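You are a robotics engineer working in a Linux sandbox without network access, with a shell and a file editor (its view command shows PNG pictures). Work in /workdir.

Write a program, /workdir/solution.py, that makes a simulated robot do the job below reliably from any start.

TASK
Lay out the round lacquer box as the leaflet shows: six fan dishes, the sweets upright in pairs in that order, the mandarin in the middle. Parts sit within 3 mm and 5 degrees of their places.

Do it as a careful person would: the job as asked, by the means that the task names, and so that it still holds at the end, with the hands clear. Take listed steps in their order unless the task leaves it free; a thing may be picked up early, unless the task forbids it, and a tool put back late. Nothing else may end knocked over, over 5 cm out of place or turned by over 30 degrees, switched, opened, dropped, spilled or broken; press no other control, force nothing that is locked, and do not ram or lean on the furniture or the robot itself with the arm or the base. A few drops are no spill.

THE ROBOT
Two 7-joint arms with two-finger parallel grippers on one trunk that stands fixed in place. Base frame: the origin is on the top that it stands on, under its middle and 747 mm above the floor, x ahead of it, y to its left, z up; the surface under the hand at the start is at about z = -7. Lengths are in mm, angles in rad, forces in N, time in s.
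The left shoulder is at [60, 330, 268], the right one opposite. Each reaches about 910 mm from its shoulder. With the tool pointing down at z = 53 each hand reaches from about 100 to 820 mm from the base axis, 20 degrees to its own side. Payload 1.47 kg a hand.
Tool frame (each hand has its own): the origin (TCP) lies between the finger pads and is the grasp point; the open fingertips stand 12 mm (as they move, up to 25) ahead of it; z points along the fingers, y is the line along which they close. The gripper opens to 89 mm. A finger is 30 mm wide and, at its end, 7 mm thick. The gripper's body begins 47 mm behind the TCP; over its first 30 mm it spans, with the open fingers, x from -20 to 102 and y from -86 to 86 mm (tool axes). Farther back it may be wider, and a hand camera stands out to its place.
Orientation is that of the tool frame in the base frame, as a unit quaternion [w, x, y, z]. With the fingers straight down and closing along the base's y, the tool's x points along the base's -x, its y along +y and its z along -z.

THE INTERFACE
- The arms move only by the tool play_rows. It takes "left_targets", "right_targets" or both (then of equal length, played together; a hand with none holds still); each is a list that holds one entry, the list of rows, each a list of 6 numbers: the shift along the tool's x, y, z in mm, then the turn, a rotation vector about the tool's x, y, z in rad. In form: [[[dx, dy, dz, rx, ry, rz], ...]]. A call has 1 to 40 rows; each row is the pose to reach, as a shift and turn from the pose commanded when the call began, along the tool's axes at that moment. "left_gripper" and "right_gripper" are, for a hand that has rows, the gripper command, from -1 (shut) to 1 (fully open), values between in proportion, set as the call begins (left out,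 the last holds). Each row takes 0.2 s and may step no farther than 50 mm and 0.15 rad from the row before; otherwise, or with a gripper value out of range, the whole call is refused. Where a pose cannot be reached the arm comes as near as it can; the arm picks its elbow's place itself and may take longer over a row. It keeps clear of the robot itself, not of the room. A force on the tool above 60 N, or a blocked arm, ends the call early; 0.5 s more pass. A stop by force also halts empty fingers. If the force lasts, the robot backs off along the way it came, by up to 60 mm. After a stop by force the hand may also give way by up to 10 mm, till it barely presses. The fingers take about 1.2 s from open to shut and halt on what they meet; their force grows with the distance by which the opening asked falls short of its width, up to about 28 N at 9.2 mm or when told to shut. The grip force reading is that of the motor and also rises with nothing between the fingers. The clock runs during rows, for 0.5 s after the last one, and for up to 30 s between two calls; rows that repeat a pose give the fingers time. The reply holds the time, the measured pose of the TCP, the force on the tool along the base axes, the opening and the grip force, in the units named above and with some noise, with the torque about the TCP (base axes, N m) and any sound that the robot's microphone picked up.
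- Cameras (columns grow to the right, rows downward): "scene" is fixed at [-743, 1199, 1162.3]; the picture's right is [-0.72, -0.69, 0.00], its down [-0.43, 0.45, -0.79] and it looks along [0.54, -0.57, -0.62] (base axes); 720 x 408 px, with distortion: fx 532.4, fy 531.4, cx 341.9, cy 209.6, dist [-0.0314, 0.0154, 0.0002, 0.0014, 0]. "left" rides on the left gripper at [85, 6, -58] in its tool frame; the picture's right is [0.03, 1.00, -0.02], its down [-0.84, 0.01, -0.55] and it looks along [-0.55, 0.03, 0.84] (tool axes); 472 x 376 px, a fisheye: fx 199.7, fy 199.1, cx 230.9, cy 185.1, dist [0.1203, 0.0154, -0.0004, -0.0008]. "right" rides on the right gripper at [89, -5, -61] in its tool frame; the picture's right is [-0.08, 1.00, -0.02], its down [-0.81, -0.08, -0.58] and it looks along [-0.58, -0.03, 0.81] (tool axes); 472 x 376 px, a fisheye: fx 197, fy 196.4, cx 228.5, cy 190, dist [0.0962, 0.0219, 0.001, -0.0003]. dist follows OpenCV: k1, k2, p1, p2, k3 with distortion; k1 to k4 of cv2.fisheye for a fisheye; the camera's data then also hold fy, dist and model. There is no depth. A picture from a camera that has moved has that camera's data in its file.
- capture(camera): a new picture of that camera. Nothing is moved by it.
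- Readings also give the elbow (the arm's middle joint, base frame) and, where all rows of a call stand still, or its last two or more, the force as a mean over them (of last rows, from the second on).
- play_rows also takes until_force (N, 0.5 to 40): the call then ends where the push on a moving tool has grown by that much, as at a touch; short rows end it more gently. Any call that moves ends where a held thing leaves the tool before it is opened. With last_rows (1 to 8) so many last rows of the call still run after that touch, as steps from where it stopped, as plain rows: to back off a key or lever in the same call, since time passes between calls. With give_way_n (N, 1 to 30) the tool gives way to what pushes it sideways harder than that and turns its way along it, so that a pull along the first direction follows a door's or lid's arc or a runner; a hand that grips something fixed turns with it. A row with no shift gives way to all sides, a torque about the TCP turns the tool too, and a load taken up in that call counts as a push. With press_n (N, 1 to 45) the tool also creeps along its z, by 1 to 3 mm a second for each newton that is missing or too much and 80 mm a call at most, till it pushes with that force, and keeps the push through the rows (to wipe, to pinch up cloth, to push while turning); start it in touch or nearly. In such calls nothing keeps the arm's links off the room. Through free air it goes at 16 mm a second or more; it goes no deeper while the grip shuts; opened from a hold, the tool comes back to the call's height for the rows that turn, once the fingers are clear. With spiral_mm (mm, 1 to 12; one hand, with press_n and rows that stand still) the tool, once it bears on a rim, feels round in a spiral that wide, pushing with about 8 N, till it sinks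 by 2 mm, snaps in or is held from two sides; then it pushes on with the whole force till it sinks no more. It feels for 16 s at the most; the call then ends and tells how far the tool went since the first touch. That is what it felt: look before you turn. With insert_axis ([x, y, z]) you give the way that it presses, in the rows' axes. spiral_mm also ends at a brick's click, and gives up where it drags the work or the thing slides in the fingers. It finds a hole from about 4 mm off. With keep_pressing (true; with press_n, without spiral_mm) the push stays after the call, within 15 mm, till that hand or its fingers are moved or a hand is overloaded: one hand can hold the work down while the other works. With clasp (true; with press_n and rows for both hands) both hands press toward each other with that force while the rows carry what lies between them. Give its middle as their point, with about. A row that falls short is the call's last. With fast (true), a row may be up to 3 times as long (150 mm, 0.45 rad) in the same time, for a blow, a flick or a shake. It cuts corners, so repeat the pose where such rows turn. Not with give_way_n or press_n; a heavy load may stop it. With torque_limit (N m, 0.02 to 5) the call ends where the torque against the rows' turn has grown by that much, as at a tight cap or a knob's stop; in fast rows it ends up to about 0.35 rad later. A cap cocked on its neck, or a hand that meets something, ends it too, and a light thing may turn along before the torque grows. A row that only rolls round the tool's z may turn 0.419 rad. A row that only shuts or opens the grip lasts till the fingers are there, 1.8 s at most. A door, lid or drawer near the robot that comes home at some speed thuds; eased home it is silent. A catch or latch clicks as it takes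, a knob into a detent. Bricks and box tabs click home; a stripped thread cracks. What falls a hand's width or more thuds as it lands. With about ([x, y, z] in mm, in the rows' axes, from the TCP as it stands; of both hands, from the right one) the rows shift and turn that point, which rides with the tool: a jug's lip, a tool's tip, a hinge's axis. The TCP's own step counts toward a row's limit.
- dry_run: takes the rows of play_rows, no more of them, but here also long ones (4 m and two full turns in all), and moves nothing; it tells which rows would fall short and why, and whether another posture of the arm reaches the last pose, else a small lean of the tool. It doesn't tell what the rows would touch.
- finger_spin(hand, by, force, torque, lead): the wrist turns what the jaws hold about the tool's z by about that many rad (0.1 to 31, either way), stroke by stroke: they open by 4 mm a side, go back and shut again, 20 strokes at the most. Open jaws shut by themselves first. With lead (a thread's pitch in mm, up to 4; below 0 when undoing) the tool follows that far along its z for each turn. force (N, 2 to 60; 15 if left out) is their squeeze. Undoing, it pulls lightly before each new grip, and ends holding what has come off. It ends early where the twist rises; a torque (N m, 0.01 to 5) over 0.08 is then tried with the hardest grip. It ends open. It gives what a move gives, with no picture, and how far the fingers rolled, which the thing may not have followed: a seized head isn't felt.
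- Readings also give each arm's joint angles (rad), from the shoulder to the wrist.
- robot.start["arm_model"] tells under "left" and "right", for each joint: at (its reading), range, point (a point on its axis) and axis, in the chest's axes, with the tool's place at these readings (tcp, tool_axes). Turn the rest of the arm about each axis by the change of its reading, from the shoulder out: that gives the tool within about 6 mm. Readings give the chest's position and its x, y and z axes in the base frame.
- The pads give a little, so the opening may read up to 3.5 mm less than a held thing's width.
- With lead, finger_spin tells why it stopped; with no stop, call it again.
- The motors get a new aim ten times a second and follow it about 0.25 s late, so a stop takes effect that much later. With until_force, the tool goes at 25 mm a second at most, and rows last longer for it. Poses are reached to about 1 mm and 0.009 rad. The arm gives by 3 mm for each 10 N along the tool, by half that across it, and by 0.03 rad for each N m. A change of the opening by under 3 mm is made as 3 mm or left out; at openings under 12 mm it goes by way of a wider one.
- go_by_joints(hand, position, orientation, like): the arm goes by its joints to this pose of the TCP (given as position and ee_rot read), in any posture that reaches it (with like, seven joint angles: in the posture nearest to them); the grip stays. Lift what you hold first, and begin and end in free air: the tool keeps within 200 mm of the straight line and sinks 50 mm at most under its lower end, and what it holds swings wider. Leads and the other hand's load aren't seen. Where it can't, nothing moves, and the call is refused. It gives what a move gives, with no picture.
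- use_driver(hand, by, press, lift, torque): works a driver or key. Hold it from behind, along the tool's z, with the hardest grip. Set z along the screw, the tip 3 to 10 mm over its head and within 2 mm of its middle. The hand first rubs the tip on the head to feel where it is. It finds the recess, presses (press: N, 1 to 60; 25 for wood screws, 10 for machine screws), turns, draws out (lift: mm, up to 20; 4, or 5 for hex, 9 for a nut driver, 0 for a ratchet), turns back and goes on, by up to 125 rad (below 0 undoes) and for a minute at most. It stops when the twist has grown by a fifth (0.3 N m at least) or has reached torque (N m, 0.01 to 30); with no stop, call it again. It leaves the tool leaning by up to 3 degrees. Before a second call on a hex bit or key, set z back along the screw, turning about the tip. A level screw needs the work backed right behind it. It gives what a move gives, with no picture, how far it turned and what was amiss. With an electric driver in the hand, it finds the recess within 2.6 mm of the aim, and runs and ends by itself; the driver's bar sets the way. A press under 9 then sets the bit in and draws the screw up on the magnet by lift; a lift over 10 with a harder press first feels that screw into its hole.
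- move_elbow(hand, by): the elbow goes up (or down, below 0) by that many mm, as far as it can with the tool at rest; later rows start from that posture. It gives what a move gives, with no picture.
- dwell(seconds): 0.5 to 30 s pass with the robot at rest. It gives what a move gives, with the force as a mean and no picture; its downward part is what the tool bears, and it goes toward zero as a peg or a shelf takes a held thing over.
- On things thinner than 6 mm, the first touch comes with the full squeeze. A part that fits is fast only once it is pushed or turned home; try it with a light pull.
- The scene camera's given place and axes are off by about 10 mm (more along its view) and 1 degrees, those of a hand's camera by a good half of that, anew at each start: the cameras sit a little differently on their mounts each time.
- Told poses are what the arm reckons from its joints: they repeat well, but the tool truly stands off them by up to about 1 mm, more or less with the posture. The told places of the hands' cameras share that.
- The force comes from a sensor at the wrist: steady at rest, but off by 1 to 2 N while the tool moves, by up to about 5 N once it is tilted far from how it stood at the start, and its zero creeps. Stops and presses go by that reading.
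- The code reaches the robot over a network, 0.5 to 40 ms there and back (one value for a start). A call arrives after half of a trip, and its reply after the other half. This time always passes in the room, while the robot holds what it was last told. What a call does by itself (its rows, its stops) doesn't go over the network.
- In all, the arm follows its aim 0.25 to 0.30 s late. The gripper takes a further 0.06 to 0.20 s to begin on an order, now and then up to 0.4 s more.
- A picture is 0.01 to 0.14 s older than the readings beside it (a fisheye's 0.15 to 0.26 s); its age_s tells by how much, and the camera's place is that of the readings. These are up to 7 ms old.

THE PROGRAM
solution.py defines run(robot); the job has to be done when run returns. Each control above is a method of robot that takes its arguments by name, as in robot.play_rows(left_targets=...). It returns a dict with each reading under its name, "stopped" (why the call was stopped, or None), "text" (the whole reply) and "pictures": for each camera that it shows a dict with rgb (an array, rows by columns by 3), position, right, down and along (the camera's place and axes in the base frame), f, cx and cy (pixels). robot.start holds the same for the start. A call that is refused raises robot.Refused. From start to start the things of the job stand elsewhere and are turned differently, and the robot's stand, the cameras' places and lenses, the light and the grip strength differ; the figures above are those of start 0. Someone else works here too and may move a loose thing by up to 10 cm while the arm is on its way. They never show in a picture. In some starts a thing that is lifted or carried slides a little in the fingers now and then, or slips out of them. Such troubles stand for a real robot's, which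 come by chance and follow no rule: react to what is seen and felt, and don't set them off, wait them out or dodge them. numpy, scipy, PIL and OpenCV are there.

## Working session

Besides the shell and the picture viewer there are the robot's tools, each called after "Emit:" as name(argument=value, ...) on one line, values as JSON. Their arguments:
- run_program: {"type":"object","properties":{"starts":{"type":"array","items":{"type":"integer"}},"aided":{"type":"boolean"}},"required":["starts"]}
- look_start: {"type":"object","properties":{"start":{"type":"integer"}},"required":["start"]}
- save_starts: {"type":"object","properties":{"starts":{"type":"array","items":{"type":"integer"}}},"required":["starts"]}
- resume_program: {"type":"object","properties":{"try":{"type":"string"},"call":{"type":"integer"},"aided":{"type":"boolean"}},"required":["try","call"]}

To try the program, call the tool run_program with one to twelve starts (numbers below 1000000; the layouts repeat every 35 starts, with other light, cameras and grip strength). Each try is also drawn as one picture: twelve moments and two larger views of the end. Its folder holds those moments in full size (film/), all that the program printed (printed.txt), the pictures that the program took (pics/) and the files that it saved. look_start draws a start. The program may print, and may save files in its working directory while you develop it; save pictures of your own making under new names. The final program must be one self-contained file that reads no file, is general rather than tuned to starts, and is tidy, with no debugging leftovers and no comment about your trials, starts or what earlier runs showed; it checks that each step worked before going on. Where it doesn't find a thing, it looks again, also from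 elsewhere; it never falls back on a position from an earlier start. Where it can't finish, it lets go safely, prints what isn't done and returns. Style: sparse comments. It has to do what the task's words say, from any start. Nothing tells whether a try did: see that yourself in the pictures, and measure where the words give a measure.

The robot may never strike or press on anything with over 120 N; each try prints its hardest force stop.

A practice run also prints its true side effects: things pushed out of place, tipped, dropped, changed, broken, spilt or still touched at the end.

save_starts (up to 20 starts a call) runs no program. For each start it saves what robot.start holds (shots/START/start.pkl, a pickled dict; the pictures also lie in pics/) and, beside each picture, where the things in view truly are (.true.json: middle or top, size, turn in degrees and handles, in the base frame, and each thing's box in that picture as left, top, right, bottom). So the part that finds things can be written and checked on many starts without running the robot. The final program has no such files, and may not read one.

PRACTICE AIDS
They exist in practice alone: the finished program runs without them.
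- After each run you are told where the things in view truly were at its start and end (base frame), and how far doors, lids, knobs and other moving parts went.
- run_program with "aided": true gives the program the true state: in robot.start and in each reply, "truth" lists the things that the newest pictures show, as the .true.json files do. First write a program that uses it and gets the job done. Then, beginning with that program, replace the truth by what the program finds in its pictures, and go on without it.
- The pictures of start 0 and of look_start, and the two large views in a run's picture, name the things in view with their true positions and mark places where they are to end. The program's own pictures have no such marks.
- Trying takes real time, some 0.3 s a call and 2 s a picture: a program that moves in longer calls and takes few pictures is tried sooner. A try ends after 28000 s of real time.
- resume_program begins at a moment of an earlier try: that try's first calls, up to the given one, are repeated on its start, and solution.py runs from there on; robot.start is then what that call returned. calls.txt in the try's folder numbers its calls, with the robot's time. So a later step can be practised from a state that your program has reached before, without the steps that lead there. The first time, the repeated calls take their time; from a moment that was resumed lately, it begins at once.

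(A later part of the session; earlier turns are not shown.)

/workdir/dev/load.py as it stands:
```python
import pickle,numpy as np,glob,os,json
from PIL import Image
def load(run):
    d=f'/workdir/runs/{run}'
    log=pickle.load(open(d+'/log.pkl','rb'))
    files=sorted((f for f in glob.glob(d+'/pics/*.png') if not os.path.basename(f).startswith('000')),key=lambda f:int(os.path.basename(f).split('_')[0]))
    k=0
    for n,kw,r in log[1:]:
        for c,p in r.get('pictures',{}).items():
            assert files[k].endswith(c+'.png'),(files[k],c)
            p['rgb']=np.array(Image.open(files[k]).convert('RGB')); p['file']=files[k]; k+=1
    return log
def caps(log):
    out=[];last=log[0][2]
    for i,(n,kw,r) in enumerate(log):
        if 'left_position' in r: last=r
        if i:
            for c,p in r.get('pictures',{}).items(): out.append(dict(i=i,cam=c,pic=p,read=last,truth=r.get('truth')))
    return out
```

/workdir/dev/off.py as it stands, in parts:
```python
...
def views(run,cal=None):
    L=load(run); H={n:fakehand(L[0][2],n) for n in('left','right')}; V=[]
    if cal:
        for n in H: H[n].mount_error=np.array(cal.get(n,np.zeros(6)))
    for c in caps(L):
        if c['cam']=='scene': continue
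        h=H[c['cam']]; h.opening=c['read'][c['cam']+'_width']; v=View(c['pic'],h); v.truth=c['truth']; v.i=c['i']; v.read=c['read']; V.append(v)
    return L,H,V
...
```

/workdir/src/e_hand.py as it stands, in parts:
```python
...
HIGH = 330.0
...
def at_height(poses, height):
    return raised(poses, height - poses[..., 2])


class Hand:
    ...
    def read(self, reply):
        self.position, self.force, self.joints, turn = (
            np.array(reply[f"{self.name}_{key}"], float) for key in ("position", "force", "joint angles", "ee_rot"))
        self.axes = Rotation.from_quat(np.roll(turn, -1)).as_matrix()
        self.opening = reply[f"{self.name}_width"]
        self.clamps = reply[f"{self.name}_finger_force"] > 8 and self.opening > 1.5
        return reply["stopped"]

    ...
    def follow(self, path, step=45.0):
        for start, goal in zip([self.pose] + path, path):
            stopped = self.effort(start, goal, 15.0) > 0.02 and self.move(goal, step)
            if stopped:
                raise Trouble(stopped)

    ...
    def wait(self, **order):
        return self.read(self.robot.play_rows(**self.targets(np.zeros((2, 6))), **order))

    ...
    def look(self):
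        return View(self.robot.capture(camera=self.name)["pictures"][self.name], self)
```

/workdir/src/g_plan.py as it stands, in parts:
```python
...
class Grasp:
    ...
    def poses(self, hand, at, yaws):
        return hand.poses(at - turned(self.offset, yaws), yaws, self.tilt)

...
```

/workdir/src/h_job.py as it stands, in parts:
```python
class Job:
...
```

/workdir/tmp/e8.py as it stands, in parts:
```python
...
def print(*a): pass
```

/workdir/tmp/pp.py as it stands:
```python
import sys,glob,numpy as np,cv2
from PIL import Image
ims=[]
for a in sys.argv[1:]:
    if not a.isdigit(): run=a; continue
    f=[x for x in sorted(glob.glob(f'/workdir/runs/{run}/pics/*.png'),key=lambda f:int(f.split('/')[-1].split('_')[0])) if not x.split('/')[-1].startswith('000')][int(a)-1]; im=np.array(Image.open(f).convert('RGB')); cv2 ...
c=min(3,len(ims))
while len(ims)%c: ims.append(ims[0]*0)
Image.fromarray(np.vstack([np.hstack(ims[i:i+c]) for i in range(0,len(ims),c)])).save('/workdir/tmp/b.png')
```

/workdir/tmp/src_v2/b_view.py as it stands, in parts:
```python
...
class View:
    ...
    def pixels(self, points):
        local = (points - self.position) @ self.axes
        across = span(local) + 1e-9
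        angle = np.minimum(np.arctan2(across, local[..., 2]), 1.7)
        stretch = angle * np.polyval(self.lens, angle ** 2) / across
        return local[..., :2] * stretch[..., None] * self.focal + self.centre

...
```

Emit:
run_program(starts=[4], aided=true)

```text
start 4: the program ran to its end; ended at 46 s after 22 calls; force stops 0; side effects: none; picture: runs/026_start4/film.png
truly, at the start (base frame, mm): round lacquer box middle [353.0, 191.0, 1.0], turned -86.0 degrees; fan dish middle [119.0, 209.0, 3.0], turned -63.0 degrees; fan dish middle [217.0, 511.0, 3.0], turned -114.0 degrees; fan dish middle [312.0, 419.0, 3.0], turned -82.0 degrees; fan dish middle [316.0, 566.0, 3.0], turned -103.0 degrees; fan dish middle [452.0, 431.0, 3.0], turned 158.0 degrees; fan dish middle [462.0, 536.0, 3.0], turned -106.0 degrees; sesame ball middle [114.0, -120.0, 9.0], turned 69.0 degrees; sesame ball middle [125.0, -68.0, 9.0], turned -82.0 degrees; green tea ball middle [200.0, -162.0, 9.0], turned 57.0 degrees; green tea ball middle [171.0, -115.0, 9.0], turned 178.0 degrees; cocoa cookie middle [302.0, -11.0, 4.0], turned 163.0 degrees; cocoa cookie middle [146.0, -155.0, 4.0], turned 146.0 degrees; rose coconut ball middle [334.0, -70.0, 9.0], turned 38.0 degrees; rose coconut ball middle [279.0, -142.0, 9.0], turned 98.0 degrees; almond cookie middle [241.0, -24.0, 4.0], turned 0.0 degrees
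truly, at the end (base frame, mm): round lacquer box middle [353.0, 191.0, 1.0], turned -86.0 degrees; fan dish middle [119.0, 209.0, 3.0], turned -63.0 degrees; fan dish middle [217.0, 511.0, 3.0], turned -114.0 degrees; fan dish middle [312.0, 419.0, 3.0], turned -82.0 degrees; fan dish middle [316.0, 566.0, 3.0], turned -103.0 degrees; fan dish middle [452.0, 431.0, 3.0], turned 158.0 degrees; fan dish middle [462.0, 536.0, 3.0], turned -106.0 degrees; sesame ball middle [114.0, -120.0, 9.0], turned 69.0 degrees; sesame ball middle [125.0, -68.0, 9.0], turned -82.0 degrees; green tea ball middle [200.0, -162.0, 9.0], turned 57.0 degrees; green tea ball middle [171.0, -115.0, 9.0], turned 178.0 degrees; cocoa cookie middle [302.0, -11.0, 4.0], turned 163.0 degrees; cocoa cookie middle [146.0, -155.0, 4.0], turned 146.0 degrees; rose coconut ball middle [334.0, -70.0, 9.0], turned 38.0 degrees; rose coconut ball middle [279.0, -142.0, 9.0], turned 98.0 degrees; almond cookie middle [241.0, -24.0, 4.0], turned 0.0 degrees

calls 23 pics 6 real 27 s, robot 27 s
```

```bash
cd /workdir && python tmp/pp.py 026_start4 1 2 3 4 5 6
```

```text
(no output)
```

View /workdir/tmp/b.png

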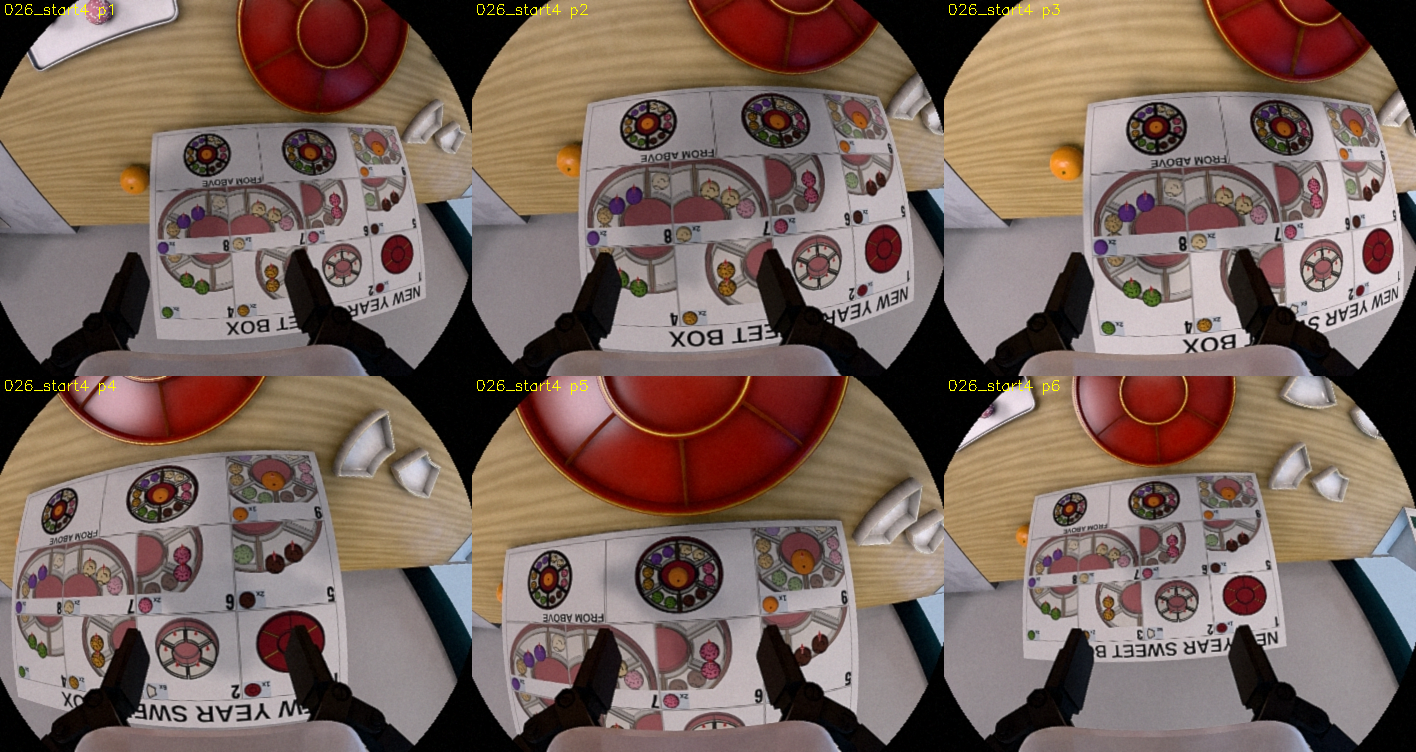

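```bash
cd /workdir && cat > tmp/l1.py <<'E'
exec(open('/workdir/dev/off.py').read())
L,H,V=views('026_start4')
def tri(obs): return optimize.least_squares(lambda p:np.concatenate([V[k].pixels(p)-q for k,q in obs]),[600,60,50.]).x
print(tri([(0,(206,155)),(1,(176,123)),(2,(211,127)),(3,(59,134)),(4,(77,203)),(5,(125,132))]))
print(tri([(0,(153,133)),(1,(116,103)),(2,(143,105)),(3,(27,118)),(4,(36,173))]),tri([(0,(397,127)),(1,(413,97)),(3,(313,76)),(4,(371,145))]),tri([(0,(156,338)),(3,(12,332)),(5,(79,281))]))
E
python tmp/l1.py
```

```text
[526.91  49.81  31.09]
[512.78 -32.24  -7.47] [472.45 362.75   7.51] [642.39 -14.66 248.52]
```

```bash
cd /workdir && cat > tmp/e8.py <<'E'
def _lay(self):
    for hand in self.hands: hand.follow([at_height(hand.pose, HIGH), hand.rest])
    h = self.hand = self.hands[1]
    P = lambda x, y, z, t: h.poses(np.array([x, y, z], float), np.array(0.1), t)
    h.follow([P(480, 52, 250, -0.5), P(490, 52, 180, -1.05)])
    for p in ((535, 52, 122), (538, 45, 110), (536, 60, 100), (570, 52, 175), (560, 150, 200)):
        h.follow([P(*p, -1.05)], 10.0); h.wait(); h.look()
    h.follow([P(480, 52, 250, -0.5)]); h.follow([at_height(h.pose, HIGH), h.rest])
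Job.lay_out = _lay
def _score(): return ''
def print(*a): pass
E
./mk tmp/e8.py
```

```text
1859 solution.py
```

Emit:
run_program(starts=[4], aided=true)

```text
start 4: the program ran to its end; ended at 59 s after 28 calls; force stops 0; side effects: none; picture: runs/027_start4/film.png
truly, at the start (base frame, mm): round lacquer box middle [353.0, 191.0, 1.0], turned -86.0 degrees; fan dish middle [119.0, 209.0, 3.0], turned -63.0 degrees; fan dish middle [217.0, 511.0, 3.0], turned -114.0 degrees; fan dish middle [312.0, 419.0, 3.0], turned -82.0 degrees; fan dish middle [316.0, 566.0, 3.0], turned -103.0 degrees; fan dish middle [452.0, 431.0, 3.0], turned 158.0 degrees; fan dish middle [462.0, 536.0, 3.0], turned -106.0 degrees; sesame ball middle [114.0, -120.0, 9.0], turned 69.0 degrees; sesame ball middle [125.0, -68.0, 9.0], turned -82.0 degrees; green tea ball middle [200.0, -162.0, 9.0], turned 57.0 degrees; green tea ball middle [171.0, -115.0, 9.0], turned 178.0 degrees; cocoa cookie middle [302.0, -11.0, 4.0], turned 163.0 degrees; cocoa cookie middle [146.0, -155.0, 4.0], turned 146.0 degrees; rose coconut ball middle [334.0, -70.0, 9.0], turned 38.0 degrees; rose coconut ball middle [279.0, -142.0, 9.0], turned 98.0 degrees; almond cookie middle [241.0, -24.0, 4.0], turned 0.0 degrees
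truly, at the end (base frame, mm): round lacquer box middle [353.0, 191.0, 1.0], turned -86.0 degrees; fan dish middle [119.0, 209.0, 3.0], turned -63.0 degrees; fan dish middle [217.0, 511.0, 3.0], turned -114.0 degrees; fan dish middle [312.0, 419.0, 3.0], turned -82.0 degrees; fan dish middle [316.0, 566.0, 3.0], turned -103.0 degrees; fan dish middle [452.0, 431.0, 3.0], turned 158.0 degrees; fan dish middle [462.0, 536.0, 3.0], turned -106.0 degrees; sesame ball middle [114.0, -120.0, 9.0], turned 69.0 degrees; sesame ball middle [125.0, -68.0, 9.0], turned -82.0 degrees; green tea ball middle [200.0, -162.0, 9.0], turned 57.0 degrees; green tea ball middle [171.0, -115.0, 9.0], turned 178.0 degrees; cocoa cookie middle [302.0, -11.0, 4.0], turned 163.0 degrees; cocoa cookie middle [146.0, -155.0, 4.0], turned 146.0 degrees; rose coconut ball middle [334.0, -70.0, 9.0], turned 38.0 degrees; rose coconut ball middle [279.0, -142.0, 9.0], turned 98.0 degrees; almond cookie middle [241.0, -24.0, 4.0], turned 0.0 degrees

calls 29 pics 5 real 34 s, robot 34 s
```

```bash
cd /workdir && python tmp/pp.py 027_start4 1 3 4
```

```text
(no output)
```

View /workdir/tmp/b.png

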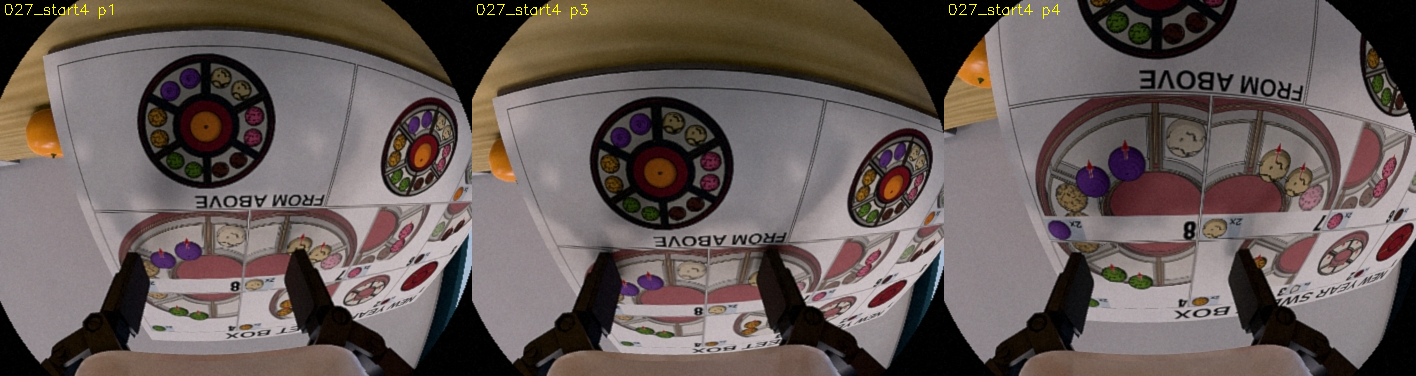

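```bash
cd /workdir && ls && ls runs | tail -30 && wc -l src/*.py && cat mk nt && cat tmp/p_all.txt | tail -50
```

```text
data
dev
mk
nt
pics
runs
shots
solution.py
src
start0
tmp
021_start71
021_start75
022_start15
022_start28
022_start30
022_start4
023_start0
023_start12
023_start15
023_start28
023_start30
023_start32
023_start4
023_start9
024_start0
024_start1
024_start4
024_start7
025_start1
025_start10
025_start13
025_start15
025_start24
025_start29
025_start3
025_start30
025_start33
025_start5
026_start4
027_start4
  257 src/a_shapes.py
   88 src/b_view.py
  166 src/c_fit.py
  230 src/d_find.py
  176 src/e_hand.py
  125 src/f_scene.py
  290 src/g_plan.py
  407 src/h_job.py
 1739 total
#!/bin/bash
cd /workdir; if [ "$1" = final ]; then cat src/*.py > solution.py; else cat src/*.py dev/rec.py $1 > solution.py; fi; python -c "import solution" && wc -l solution.py
#!/bin/bash
# nt RUN FROM TO : notes between two calls, shortened
awk -F/ -v a=${2:-0} -v b=${3:-99999} '$1+0>=a && $1+0<=b && $1+0>0' runs/$1/notes.txt | sed -E 's/stopped in row ([0-9]+) \((left|right) hand\):?/stop\1/; s/ +/ /g; s/\[ /[/g; s/ \]/]/g' | cut -c1-${W:-170}
0 s1.06: dL4.5t0.35>relay 29s
1 s1.06: dL4.7t0.35>relay 30s
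2 s0.94: 31s
3 s1.02: dL1.7>relay 28s
4 s0.93: dR4.5t0.2>relay 35s
5 s0.94: (pushr6.6 t0.5 o66 rest1.4) 40s
6 s0.94: 63s
7 s0.98: dR4.0>relay 46s
8 s1.01: 34s
9 s0.93: 33s
10 s1.05: dL10.9t0.65>relay 31s
11 s1.05: 27s
12 s1.01: 36s
13 s0.97: 27s
14 s1.00: 38s
15 s0.93: dR7.4t0.35 (pushr7.3 t0.65 o65 rest0.4) (pushr10.6 t0.85 o65 rest1.7) 38s
16 s0.94: 39s
17 s0.99: 29s
18 s0.94: 35s
19 s0.95: dL5.0t0.5>relay 34s
20 s1.00: 32s
21 s0.98: 32s
22 s1.02: dL4.8t0.35>relay 37s
23 s1.00: 26s
24 s0.97: dL8.9t0.35 aR5.3t0.85 (pushr9.7 t0.85 o89 rest2.1) (pushr6.0 t0.65 o68 rest0.4) 29s
25 s0.98: dR5.2t0.35>relay 35s
26 s0.95: (pushr6.0 t0.65 o67 rest0.4) 26s
27 s0.98: 32s
28 s1.04: 33s
29 s0.96: dR11.5t0.65>relay 24s
30 s0.92: dR5.4t0.35 (pushl6.7 t0.35 o89 rest1.3) (pushr7.1 t0.65 o64 rest1.7) (pushr8.1 t0.65 o64 rest0.4) 35s
31 s1.02: 29s
32 s0.93: dL5.2t0.5>relay 33s
33 s1.03: cR5.3t0.85 tR11.6t0.85 37s
34 s1.05: dL4.3>relay 27s
```

```bash
cd /workdir && cat src/a_*.py src/b_*.py src/c_*.py
```

```text
"""Lay out the lacquer box: six fan dishes, the sweets in pairs, the mandarin in the middle.

Lengths are in mm. Heights count from the table top, which each hand finds by touch.
A pose is (x, y, z, roll, tilt): roll is the tool's yaw against the line from the arm's base,
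tilt leans the tool about the line on which the fingers close, camera side up.
"""
import re
from contextlib import suppress
from dataclasses import dataclass, replace
from functools import cached_property
from itertools import product

import cv2
import numpy as np
from scipy import ndimage, optimize
from scipy.spatial.transform import Rotation

# Sizes for a box of radius 120; they are all scaled by the box as measured.
BOX_RADIUS, BOX_FLOOR, BOX_HEIGHT, DIVIDER_HEIGHT = 120.0, 8.0, 19.0, 16.0
RING_BEAD, RIM_BEAD, BEAD_HEIGHT = 47.7, 117.8, 19.7
DISH_INNER, DISH_OUTER, DISH_SIDE, DISH_WALL = 52.8, 111.5, 2.6, 3.8
DISH_MIDDLE, DISH_HEIGHT, DISH_FLOOR = 82.15, 22.3, 4.0
TRAY_FLOOR, TRAY_HEIGHT = 4.2, 13.0

# A finger is a flat plate with a rib on its back that begins a little above the tip.
PLATE_HALF, PLATE_THICK, RIB_HALF, RIB_THICK, RIB_START = 15.0, 7.2, 7.5, 13.8, 8.2

# From the leaflet: one pair to a dish, anticlockwise from the dish on the right.
SWEETS = ("sesame ball", "green tea ball", "cocoa cookie", "rose coconut ball", "almond cookie", "taro swirl puff")
PAIR_RADIUS, PAIR_ANGLE = 85.0, np.radians(13)
PLACES = {"dish": [(cell,) for cell in range(6)],
          **{kind: [(cell, -1), (cell, 1)] for cell, kind in enumerate(SWEETS)},
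          "mandarin": [()]}

# Against white: log(red / green), log(blue / green), log(green), and how far each may stray.
COLOURS = {
    "sesame ball": ((0.20, -0.72, -0.25), (0.08, 0.22, 0.35)),
    "green tea ball": ((-0.25, -0.58, -0.27), (0.08, 0.22, 0.35)),
    "cocoa cookie": ((0.55, -0.68, -1.25), (0.11, 0.35, 0.40)),
    "rose coconut ball": ((0.41, 0.16, -0.39), (0.10, 0.11, 0.35)),
    "almond cookie": ((0.05, -0.15, -0.03), (0.04, 0.06, 0.30)),
    "taro swirl puff": ((0.27, 0.56, -0.71), (0.09, 0.13, 0.35)),
    "mandarin": ((0.50, -1.25, -0.15), (0.13, 0.45, 0.40)),
}

SIXTH = np.pi / 3
UP = np.array([0.0, 0.0, 1.0])


class Trouble(Exception):
    """A step did not work out."""


def unit(angle):
    angle = np.asarray(angle, float)
    return np.stack([np.cos(angle), np.sin(angle), np.zeros_like(angle)], -1)


def turned(points, angle):
    x, y, z = np.moveaxis(np.asarray(points, float), -1, 0)
    c, s = np.cos(angle), np.sin(angle)
    return np.stack(np.broadcast_arrays(c * x - s * y, s * x + c * y, z), -1)


def bearing(offset):
    return np.arctan2(offset[..., 1], offset[..., 0])


def span(offset):
    return np.hypot(offset[..., 0], offset[..., 1])


def wrapped(angle, period=2 * np.pi):
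    return (angle + period / 2) % period - period / 2


def excess(value):
    return np.maximum(value, 0)


def normalised(vectors):
    return vectors / (np.linalg.norm(vectors, axis=-1, keepdims=True) + 1e-12)


def lattice(*axes):
    return np.stack(np.meshgrid(*axes, indexing="ij"), -1).astype(float)


CIRCLE = unit(np.linspace(0, 2 * np.pi, 72, endpoint=False))


@dataclass(frozen=True)
class Round:
    """Looks like a cylinder about the height `waist`, its edges rounded by `fillet`.

    It is `width` wide to fingers that reach down to `grip_height`.
    """
    radius: float
    height: float
    waist: float
    fillet: float
    width: float
    grip_height: float
    squeeze: float


BALL = Round(16.0, 27.3, 11.3, 16.0, 30.0, 10.5, 2.0)
COOKIE = Round(15.3, 16.4, 8.2, 2.5, 32.0, 8.6, 2.0)
MANDARIN = Round(26.5, 47.0, 23.5, 23.5, 53.0, 17.0, 4.0)
BALL_AT_RIM = 25.2


def dish_distance(points):
    """Signed level distance from a dish's outer faces, for unscaled points in its own frame."""
    x, y = points[..., 0] + DISH_MIDDLE, np.abs(points[..., 1])
    radius = np.hypot(x, y)
    side = y * np.cos(SIXTH / 2) - x * np.sin(SIXTH / 2) + DISH_SIDE
    return np.maximum(np.maximum(radius - DISH_OUTER, DISH_INNER - radius), side)


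def dish_rim():
    """Points along the middle of the top of a dish's walls, with their outward normals."""
    half = DISH_WALL / 2
    points, normals = [], []
    for radius, sign, count in ((DISH_OUTER - half, 1, 31), (DISH_INNER + half, -1, 14)):
        end = SIXTH / 2 - (DISH_SIDE + half + 3) / radius
        out = unit(np.linspace(-end, end, count))
        points.append(radius * out)
        normals.append(sign * out)
    for sign in (1, -1):
        out = unit(sign * (SIXTH / 2 + np.pi / 2))
        along = np.linspace(DISH_INNER + 5, DISH_OUTER - 5, 19)[:, None]
        points.append(along * unit(sign * SIXTH / 2) - (DISH_SIDE + half) * out)
        normals.append(np.tile(out, (19, 1)))
    return np.concatenate(points) + [-DISH_MIDDLE, 0, DISH_HEIGHT], np.concatenate(normals)


RIM_POINTS, RIM_NORMALS = dish_rim()


@dataclass(eq=False)
class Thing:
    """A part of the set. `at` is the middle of its foot; a dish's `yaw` points at its long wall."""
    kind: str
    at: np.ndarray
    scale: float
    yaw: float = 0.0
    place: tuple = None
    belief: float = 1.0
    corrections: int = 0

    @property
    def extent(self):
        return 65.0 if self.kind == "dish" else self.shape.radius * self.scale

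    @property
    def shape(self):
        return MANDARIN if self.kind == "mandarin" else COOKIE if "cookie" in self.kind else BALL

    def distance(self, points):
        local = turned(points - self.at, -self.yaw) / self.scale
        z = local[..., 2]
        if self.kind == "dish":
            level = dish_distance(local)
            cavity = np.minimum(-level - DISH_WALL, z - DISH_FLOOR)
            gap = np.maximum(np.maximum(level, z - DISH_HEIGHT), cavity)
        else:
            shape = self.shape
            gap = np.hypot(excess(span(local) - shape.radius + shape.fillet),
                           excess(z - shape.height + shape.fillet)) - shape.fillet
        return self.scale * np.maximum(gap, -z)


@dataclass(eq=False)
class Box:
    """`at` is the middle of its foot; `yaw` points at the place of the first dish."""
    at: np.ndarray
    yaw: float
    scale: float
    extent = 130.0

    def place(self, key):
        """The part that belongs at a place: (cell,) is a dish, (cell, side) a sweet, () the mandarin."""
        if not key:
            return Thing("mandarin", self.at + self.scale * BOX_FLOOR * UP, self.scale, 0.0, key)
        yaw = self.yaw + key[0] * SIXTH
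        if len(key) == 1:
            at = DISH_MIDDLE * unit(yaw) + BOX_FLOOR * UP
            return Thing("dish", self.at + self.scale * at, self.scale, yaw, key)
        yaw += key[1] * PAIR_ANGLE
        at = PAIR_RADIUS * unit(yaw) + (BOX_FLOOR + DISH_FLOOR) * UP
        return Thing(SWEETS[key[0]], self.at + self.scale * at, self.scale, yaw, key)

    def distance(self, points):
        local = (points - self.at) / self.scale
        walls = np.minimum(np.abs(span(local) - RING_BEAD), np.abs(span(local) - RIM_BEAD + 1)) - 3.3
        return self.scale * np.maximum(walls, local[..., 2] - BOX_HEIGHT)


@dataclass(eq=False)
class Tray:
    at: np.ndarray
    yaw: float
    scale: float
    half_size: np.ndarray
    extent = 200.0

    def level_gap(self, points):
        return (np.abs(turned(points - self.at, -self.yaw)[..., :2]) - self.half_size).max(-1)

    def distance(self, points):
        return np.maximum(np.abs(self.level_gap(points) + 3.5) - 3.5, points[..., 2] - TRAY_HEIGHT * self.scale)


def nearest_gap(bodies, points, cap=30.0):
    gap = np.full(points.shape[:-1], cap)
    for body in bodies:
        near = span(points - body.at) < cap + body.extent
        gap[near] = np.minimum(gap[near], body.distance(points[near]))
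    return gap


def stand_gap(points, side=0):
    """Distance from the arms' columns and foot plates, the mast, and the shoulder of the arm not on `side`."""
    x, y, z = np.moveaxis(points, -1, 0)
    column = np.hypot(x - 60, np.abs(y) - 330) - 62 - (y * side < 0) * np.clip(z - 130, 0, 48)
    plate = np.maximum(np.maximum(np.abs(x - 55) - 87, np.abs(np.abs(y) - 330) - 65), z - 10)
    return np.minimum(np.minimum(column, plate), np.hypot(x, y) - 52)


def tip_ahead(opening):
    """How far the fingertips stand ahead of the TCP; the fingers swing on 55 mm links."""
    return np.sqrt(55.0 ** 2 - (opening / 2 - 8.95) ** 2) - 30.0


def gripper_parts(opening):
    """The gripper as convex clouds of points in the tool frame: both fingers, their links, the body."""
    tip, half = tip_ahead(opening), opening / 2
    ends, faces = [-PLATE_HALF, PLATE_HALF], [half, half + PLATE_THICK]
    finger = [lattice(np.linspace(*ends, 17), faces, [tip]),
              lattice(ends, np.linspace(*faces, 4), tip - np.array([0, 2, 4, 6, 8, 11, 15, 20, 28, 40])),
              lattice(np.linspace(-RIB_HALF, RIB_HALF, 5), half + np.linspace(9, RIB_THICK, 3), [tip - RIB_START]),
              lattice([-RIB_HALF, 0, RIB_HALF], [half + RIB_THICK], tip - np.array([14, 20, 30, 40]))]
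    link = [lattice([-17, 17], [half - 2, half + 22], [tip - 40]), lattice([-17, 17], [15, 62], [-65, -80])]
    body = [lattice([-20, 22], np.linspace(-55, 55, 7), [-47, -77])]
    finger, link, body = (np.concatenate([grid.reshape(-1, 3) for grid in part]) for part in (finger, link, body))
    return [finger, finger * [1, -1, 1], link, link * [1, -1, 1], body]


def hand_bulk(opening):
    """Points on all of the hand but its fingers, with the camera and the wrist."""
    knuckles = lattice([-20, 20], np.array([-1, 1]) * (62 + 0.27 * opening), [-47, -77])
    camera = lattice([45, 68, 102], [-25, 0, 25], [-47, -75])
    wrist = 52 * CIRCLE[::6] + np.array([-95, -150, -210, -270])[:, None, None] * UP
    return np.concatenate([part.reshape(-1, 3) for part in gripper_parts(opening)[2:] + [knuckles, camera, wrist]])


def camera_place(picture):
    u, _, v = np.linalg.svd(np.array([picture["right"], picture["down"], picture["along"]], float).T)
    return np.array(picture["position"], float), u @ v


def chroma_of(rgb):
    """log(red / green), log(blue / green) and log(green) at each pixel."""
    level = np.log(cv2.GaussianBlur(rgb, (0, 0), 0.8) + 10)
    return np.dstack([level[..., 0] - level[..., 1], level[..., 2] - level[..., 1], level[..., 1]])


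class View:
    """A picture from a hand's fisheye camera, with the camera's place corrected for its mount."""

    def __init__(self, picture, hand):
        self.hand, self.opening = hand, hand.opening
        self.rgb = picture["rgb"].astype(np.float32)
        self.focal = np.array([picture["f"], picture["fy"]])
        self.centre = np.array([picture["cx"], picture["cy"]])
        self.lens = np.r_[np.asarray(picture["dist"], float)[::-1], 1]
        self.told = camera_place(picture)
        self.correct(hand.mount_error)

    def correct(self, error):
        position, axes = self.told[0] - self.hand.table * UP, self.told[1]
        self.tool_axes = axes @ self.hand.mount[1].T
        self.tool = position - self.tool_axes @ self.hand.mount[0]
        self.position = position + axes @ error[:3]
        self.axes = axes @ Rotation.from_rotvec(error[3:]).as_matrix()
        self.__dict__.pop("unhidden", None)

    def pixels(self, points):
        local = (points - self.position) @ self.axes
        across = span(local) + 1e-9
        angle = np.minimum(np.arctan2(across, local[..., 2]), 1.7)
        stretch = angle * np.polyval(self.lens, angle ** 2) / across
        return local[..., :2] * stretch[..., None] * self.focal + self.centre

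    def sample(self, image, points):
        pixels = self.pixels(points).astype(np.float32)
        flat = np.resize(pixels, (pixels.size // 2048 + 1, 1024, 2))
        values = cv2.remap(image, flat, None, cv2.INTER_LINEAR).reshape(-1, *image.shape[2:])
        return values[:pixels.size // 2].reshape(pixels.shape[:-1] + image.shape[2:])

    def sees(self, points, past=()):
        """Whether points are in the picture, hidden neither by the gripper nor by the bodies `past`."""
        between_fingers = (np.abs((points - self.tool) @ self.tool_axes) < [60, self.opening / 2 - 0.5, 60]).all(-1)
        seen = (self.sample(self.unhidden, points) > 0.99) | between_fingers & (self.opening > 15)
        if past:
            sight = points[:, None] + np.arange(3.0, 90, 3)[:, None] * normalised(self.position - points)[:, None]
            seen &= nearest_gap(past, sight, cap=2.0).min(1) > 0.8
        return seen

    def steepness(self, points):
        """Cosine of the angle between the vertical and the line of sight."""
        return normalised(self.position - points)[..., 2]

    def worth(self, at):
        """How good the view is of a small thing at this place."""
        return self.sees(at + 20 * CIRCLE[::6]).mean() * (self.steepness(at) / np.linalg.norm(self.position - at) * 300) ** 2

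    @cached_property
    def unhidden(self):
        hidden = np.ones(self.rgb.shape[:2], np.uint8)
        cv2.circle(hidden, np.round(self.centre).astype(int), 228, 0, -1)
        for part in gripper_parts(self.opening):
            pixels = self.pixels(self.tool + part @ self.tool_axes.T)
            cv2.fillConvexPoly(hidden, cv2.convexHull(np.round(pixels).astype(np.int32)), 1)
        return 1 - cv2.dilate(hidden, np.ones((5, 5), np.uint8), borderValue=1).astype(np.float32)

    @cached_property
    def chroma(self):
        return chroma_of(self.rgb)

    @cached_property
    def plain_chroma(self):
        """The chroma without light specks, such as seeds and sprinkles."""
        return chroma_of(cv2.morphologyEx(self.rgb, cv2.MORPH_OPEN, cv2.getStructuringElement(cv2.MORPH_ELLIPSE, (5, 5))))

    def colour(self, points):
        """The chroma at points, against that of the table's wood, which takes out the camera's cast."""
        return self.sample(self.chroma, points) - np.r_[self.hand.wood, 0].astype(np.float32)


def best_views(views, at, count=2):
    return sorted(views, key=lambda view: -view.worth(at))[:count]


STEP = 0.25
GOLD, BROWN, CREAM = np.array([[0.0, 1.0, -0.6], [-0.3, 1.0, -1.0], [0.8, 0.7, -0.9]])
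DIVIDER_RADII = np.linspace(58, 106, 10)


def profiles(view, image, points, normals, length):
    """The image along each normal."""
    steps = np.arange(-round(length / STEP), round(length / STEP) + 1) * STEP
    line = points[:, None] + steps[:, None] * normals[:, None]
    return ndimage.gaussian_filter1d(view.sample(image, line), 1.5, axis=1)


def peaks(response):
    index = response[:, 1:-1].argmax(1) + 1
    before, top, after = (response[np.arange(len(response)), index + k] for k in (-1, 0, 1))
    shift = np.clip((before - after) / (2 * np.minimum(before + after - 2 * top, -1e-6)), -1, 1)
    return (index + shift - response.shape[1] // 2) * STEP, np.where(top >= np.maximum(before, after), top, 0)


def line_tracer(tints, flank=3.0):
    """Finds where a thin line crosses each normal that is stronger in its tint than both its sides."""
    def trace(view, points, normals, reach):
        colours = profiles(view, view.rgb, points, normals, reach + flank)
        level, k = (colours * np.reshape(tints, (-1, 1, 3))).sum(2), round(flank / STEP)
        left, middle, right = level[:, :-2 * k], level[:, k:-k], level[:, 2 * k:]
        shift, strength = peaks(middle - (left + right) / 4 - np.maximum(left, right) / 2)
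        return shift, True, strength > 3
    return trace


def trace_edge(view, points, normals, reach, flank=2.5):
    """Finds where round a closed outline a thing's own colour has given way to that of its background."""
    colours = profiles(view, view.plain_chroma, points, normals, reach + flank)
    seen = view.sees(points + np.linspace(-1, 1, 5)[:, None, None] * (reach + flank) * normals).all(0)
    k, weights = round(flank / STEP), seen[:, None, None] + 1e-6
    colours, weights = (ndimage.gaussian_filter1d(a, 2, axis=0, mode="wrap") for a in (colours * weights, weights))
    colours = colours / weights * [1, 1, 0.2]
    colours -= colours[:, -k:].mean(1, keepdims=True)
    change = colours[:, :k].mean(1, keepdims=True)
    own = (colours * change).sum(2) / ((change ** 2).sum(2) + 1e-9)
    return np.clip((own - 0.35) / 0.3, -0.5, 0.5).sum(1) * STEP, seen, np.linalg.norm(change[:, 0], axis=1) > 0.03


def fit_outline(views, outline, trace, start, spread, reaches, past=()):
    """Fit `outline(values, view)` to what `trace` finds across it, in ever narrower bands.

    Returns the values and the share of the points in view that agree with them.
    """
    values, spread = np.array(start, float), np.array(spread, float)
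    for reach in reaches:
        marks, in_view = [], 0
        for view in views:
            points, normals, tangents = outline(values, view)
            shift, seen, found = trace(view, points, normals, reach)
            seen = seen & view.sees(points, past)
            planes = normalised(np.cross(points + shift[:, None] * normals - view.position, tangents))
            marks.append((seen & found, planes[seen & found] @ view.axes))
            in_view += seen.sum()

        def misses(trial):
            parts = []
            for view, (used, planes) in zip(views, marks):
                rays = normalised(outline(trial, view)[0][used] - view.position) @ view.axes
                parts.append(view.focal[0] * (rays * planes).sum(1))
            return np.concatenate(parts + [0.5 * (trial - start) / spread])

        result = optimize.least_squares(misses, values, loss="cauchy", f_scale=0.25 * reach, x_scale=spread,
                                        ftol=1e-5, max_nfev=25)
        values = result.x
    pixel = np.mean([np.linalg.norm(outline(values, view)[0].mean(0) - view.position) / view.focal[0] for view in views])
    agree = np.abs(result.fun[:-len(values)]) < max(1.0, 0.8 / pixel)
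    return values, agree.sum() / max(in_view, len(points) / 4)


def box_lines(box, dishes=()):
    """The beads, dividers and dish rims of the box, unscaled in its own frame: points, normals, tints."""
    lines = [(radius * CIRCLE + BEAD_HEIGHT * UP, CIRCLE, GOLD) for radius in (RING_BEAD, RIM_BEAD)]
    filled = [dish.place[0] for dish in dishes]
    for cell in range(6):
        if cell not in filled and (cell + 1) % 6 not in filled:
            out = np.tile(unit((cell + 0.5) * SIXTH), (len(DIVIDER_RADII), 1))
            lines.append((DIVIDER_RADII[:, None] * out + (BOX_FLOOR + DIVIDER_HEIGHT) / 2 * UP, np.cross(UP, out), BROWN))
    for dish in dishes:
        at, yaw = turned(dish.at - box.at, -box.yaw) / box.scale, dish.yaw - box.yaw
        lines.append((at + turned(RIM_POINTS[::2], yaw), turned(RIM_NORMALS[::2], yaw), CREAM))
    return [np.concatenate([np.broadcast_to(line[k], line[0].shape) for line in lines]) for k in range(3)]


def posed_lines(points, normals, at, yaw, scale):
    normals = turned(normals, yaw)
    return at + scale * turned(points, yaw), normals, np.cross(UP, normals)


def box_yaw(views, box, dishes=()):
    """The turn, within a sixth, at which the box's lines stand out most."""
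    points, normals, tints = box_lines(box, dishes)
    yaws, votes = box.yaw + np.radians(np.arange(-30, 30, 1.5)), []
    for yaw in yaws:
        line, across, _ = posed_lines(points, normals, box.at, yaw, box.scale)
        votes.append(0)
        for view in views:
            left, middle, right = ((view.sample(view.rgb, line + k * across) * tints).sum(1) for k in (-4, 0, 4))
            votes[-1] += (np.clip(middle - np.maximum(left, right), 0, 15) * view.sees(line)).sum()
    return yaws[np.argmax(votes)]


def fit_mount(views, error, box, height_spread, reaches):
    """Fit the error of the camera's mount together with the empty box, seen with the wrist rolled."""
    points, normals, tints = box_lines(box)

    def outline(values, view):
        view.correct(values[:6])
        return posed_lines(points, normals, values[6:9], *values[9:])

    start = np.r_[error, box.at, box.yaw, box.scale]
    spread = np.r_[[6.0] * 3, [0.01] * 3, 10, 10, height_spread, 0.1, 0.05]
    values, share = fit_outline(views, outline, line_tracer(tints), start, spread, reaches)
    for view in views:
        view.correct(values[:6])
    return values[:6], Box(values[6:9], *values[9:]), share


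def fit_box(views, box, dishes, past, reaches=(3, 2)):
    points, normals, tints = box_lines(box, dishes)

    def outline(values, view):
        return posed_lines(points, normals, values[:3], values[3], box.scale)

    values, share = fit_outline(views, outline, line_tracer(tints), np.r_[box.at, box.yaw], [3, 3, 0.3, 0.02], reaches, past)
    return Box(values[:3], values[3], box.scale), share


def fit_dish(views, dish, past=(), reaches=(6, 3.5, 2.5), height_spread=0.02):
    """The dish as fitted to the bright top of its walls."""
    def outline(values, view):
        return posed_lines(RIM_POINTS, RIM_NORMALS, values[:3], values[3], dish.scale)

    start, spread = np.r_[dish.at, dish.yaw], [8, 8, height_spread, 0.15]
    values, share = fit_outline(views, outline, line_tracer(CREAM), start, spread, reaches, past)
    return replace(dish, at=values[:3], yaw=values[3]), share


def silhouette(thing, view):
    """The outline of a round thing as a view sees it, relative to the thing's foot."""
    shape = thing.shape
    towards = view.position - thing.at - thing.scale * shape.waist * UP
    lean = thing.scale * shape.radius / np.linalg.norm(towards)
    across = normalised(np.cross(towards, view.axes[:, 1]))
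    ring = CIRCLE[:, :2] @ [across, normalised(np.cross(towards, across))]
    normals = np.sqrt(1 - lean ** 2) * ring + lean * normalised(towards)
    points = shape.fillet * normals + (shape.radius - shape.fillet) * normalised(normals * [1, 1, 0])
    points[:, 2] += shape.waist + (shape.height - shape.waist - shape.fillet) * np.sign(normals[:, 2])
    return thing.scale * points, normals, np.cross(towards, normals)


def fit_round(views, thing, past=(), reaches=(5, 3, 2.5), spread=(8, 8, 0.02)):
    shapes = {view: silhouette(thing, view) for view in views}

    def outline(values, view):
        points, normals, tangents = shapes[view]
        return values[:3] + points + values[3] * normals, normals, tangents

    values, share = fit_outline(views, outline, trace_edge, np.r_[thing.at, 0], np.r_[spread, 0.3], reaches, past)
    return replace(thing, at=values[:3]), share
```

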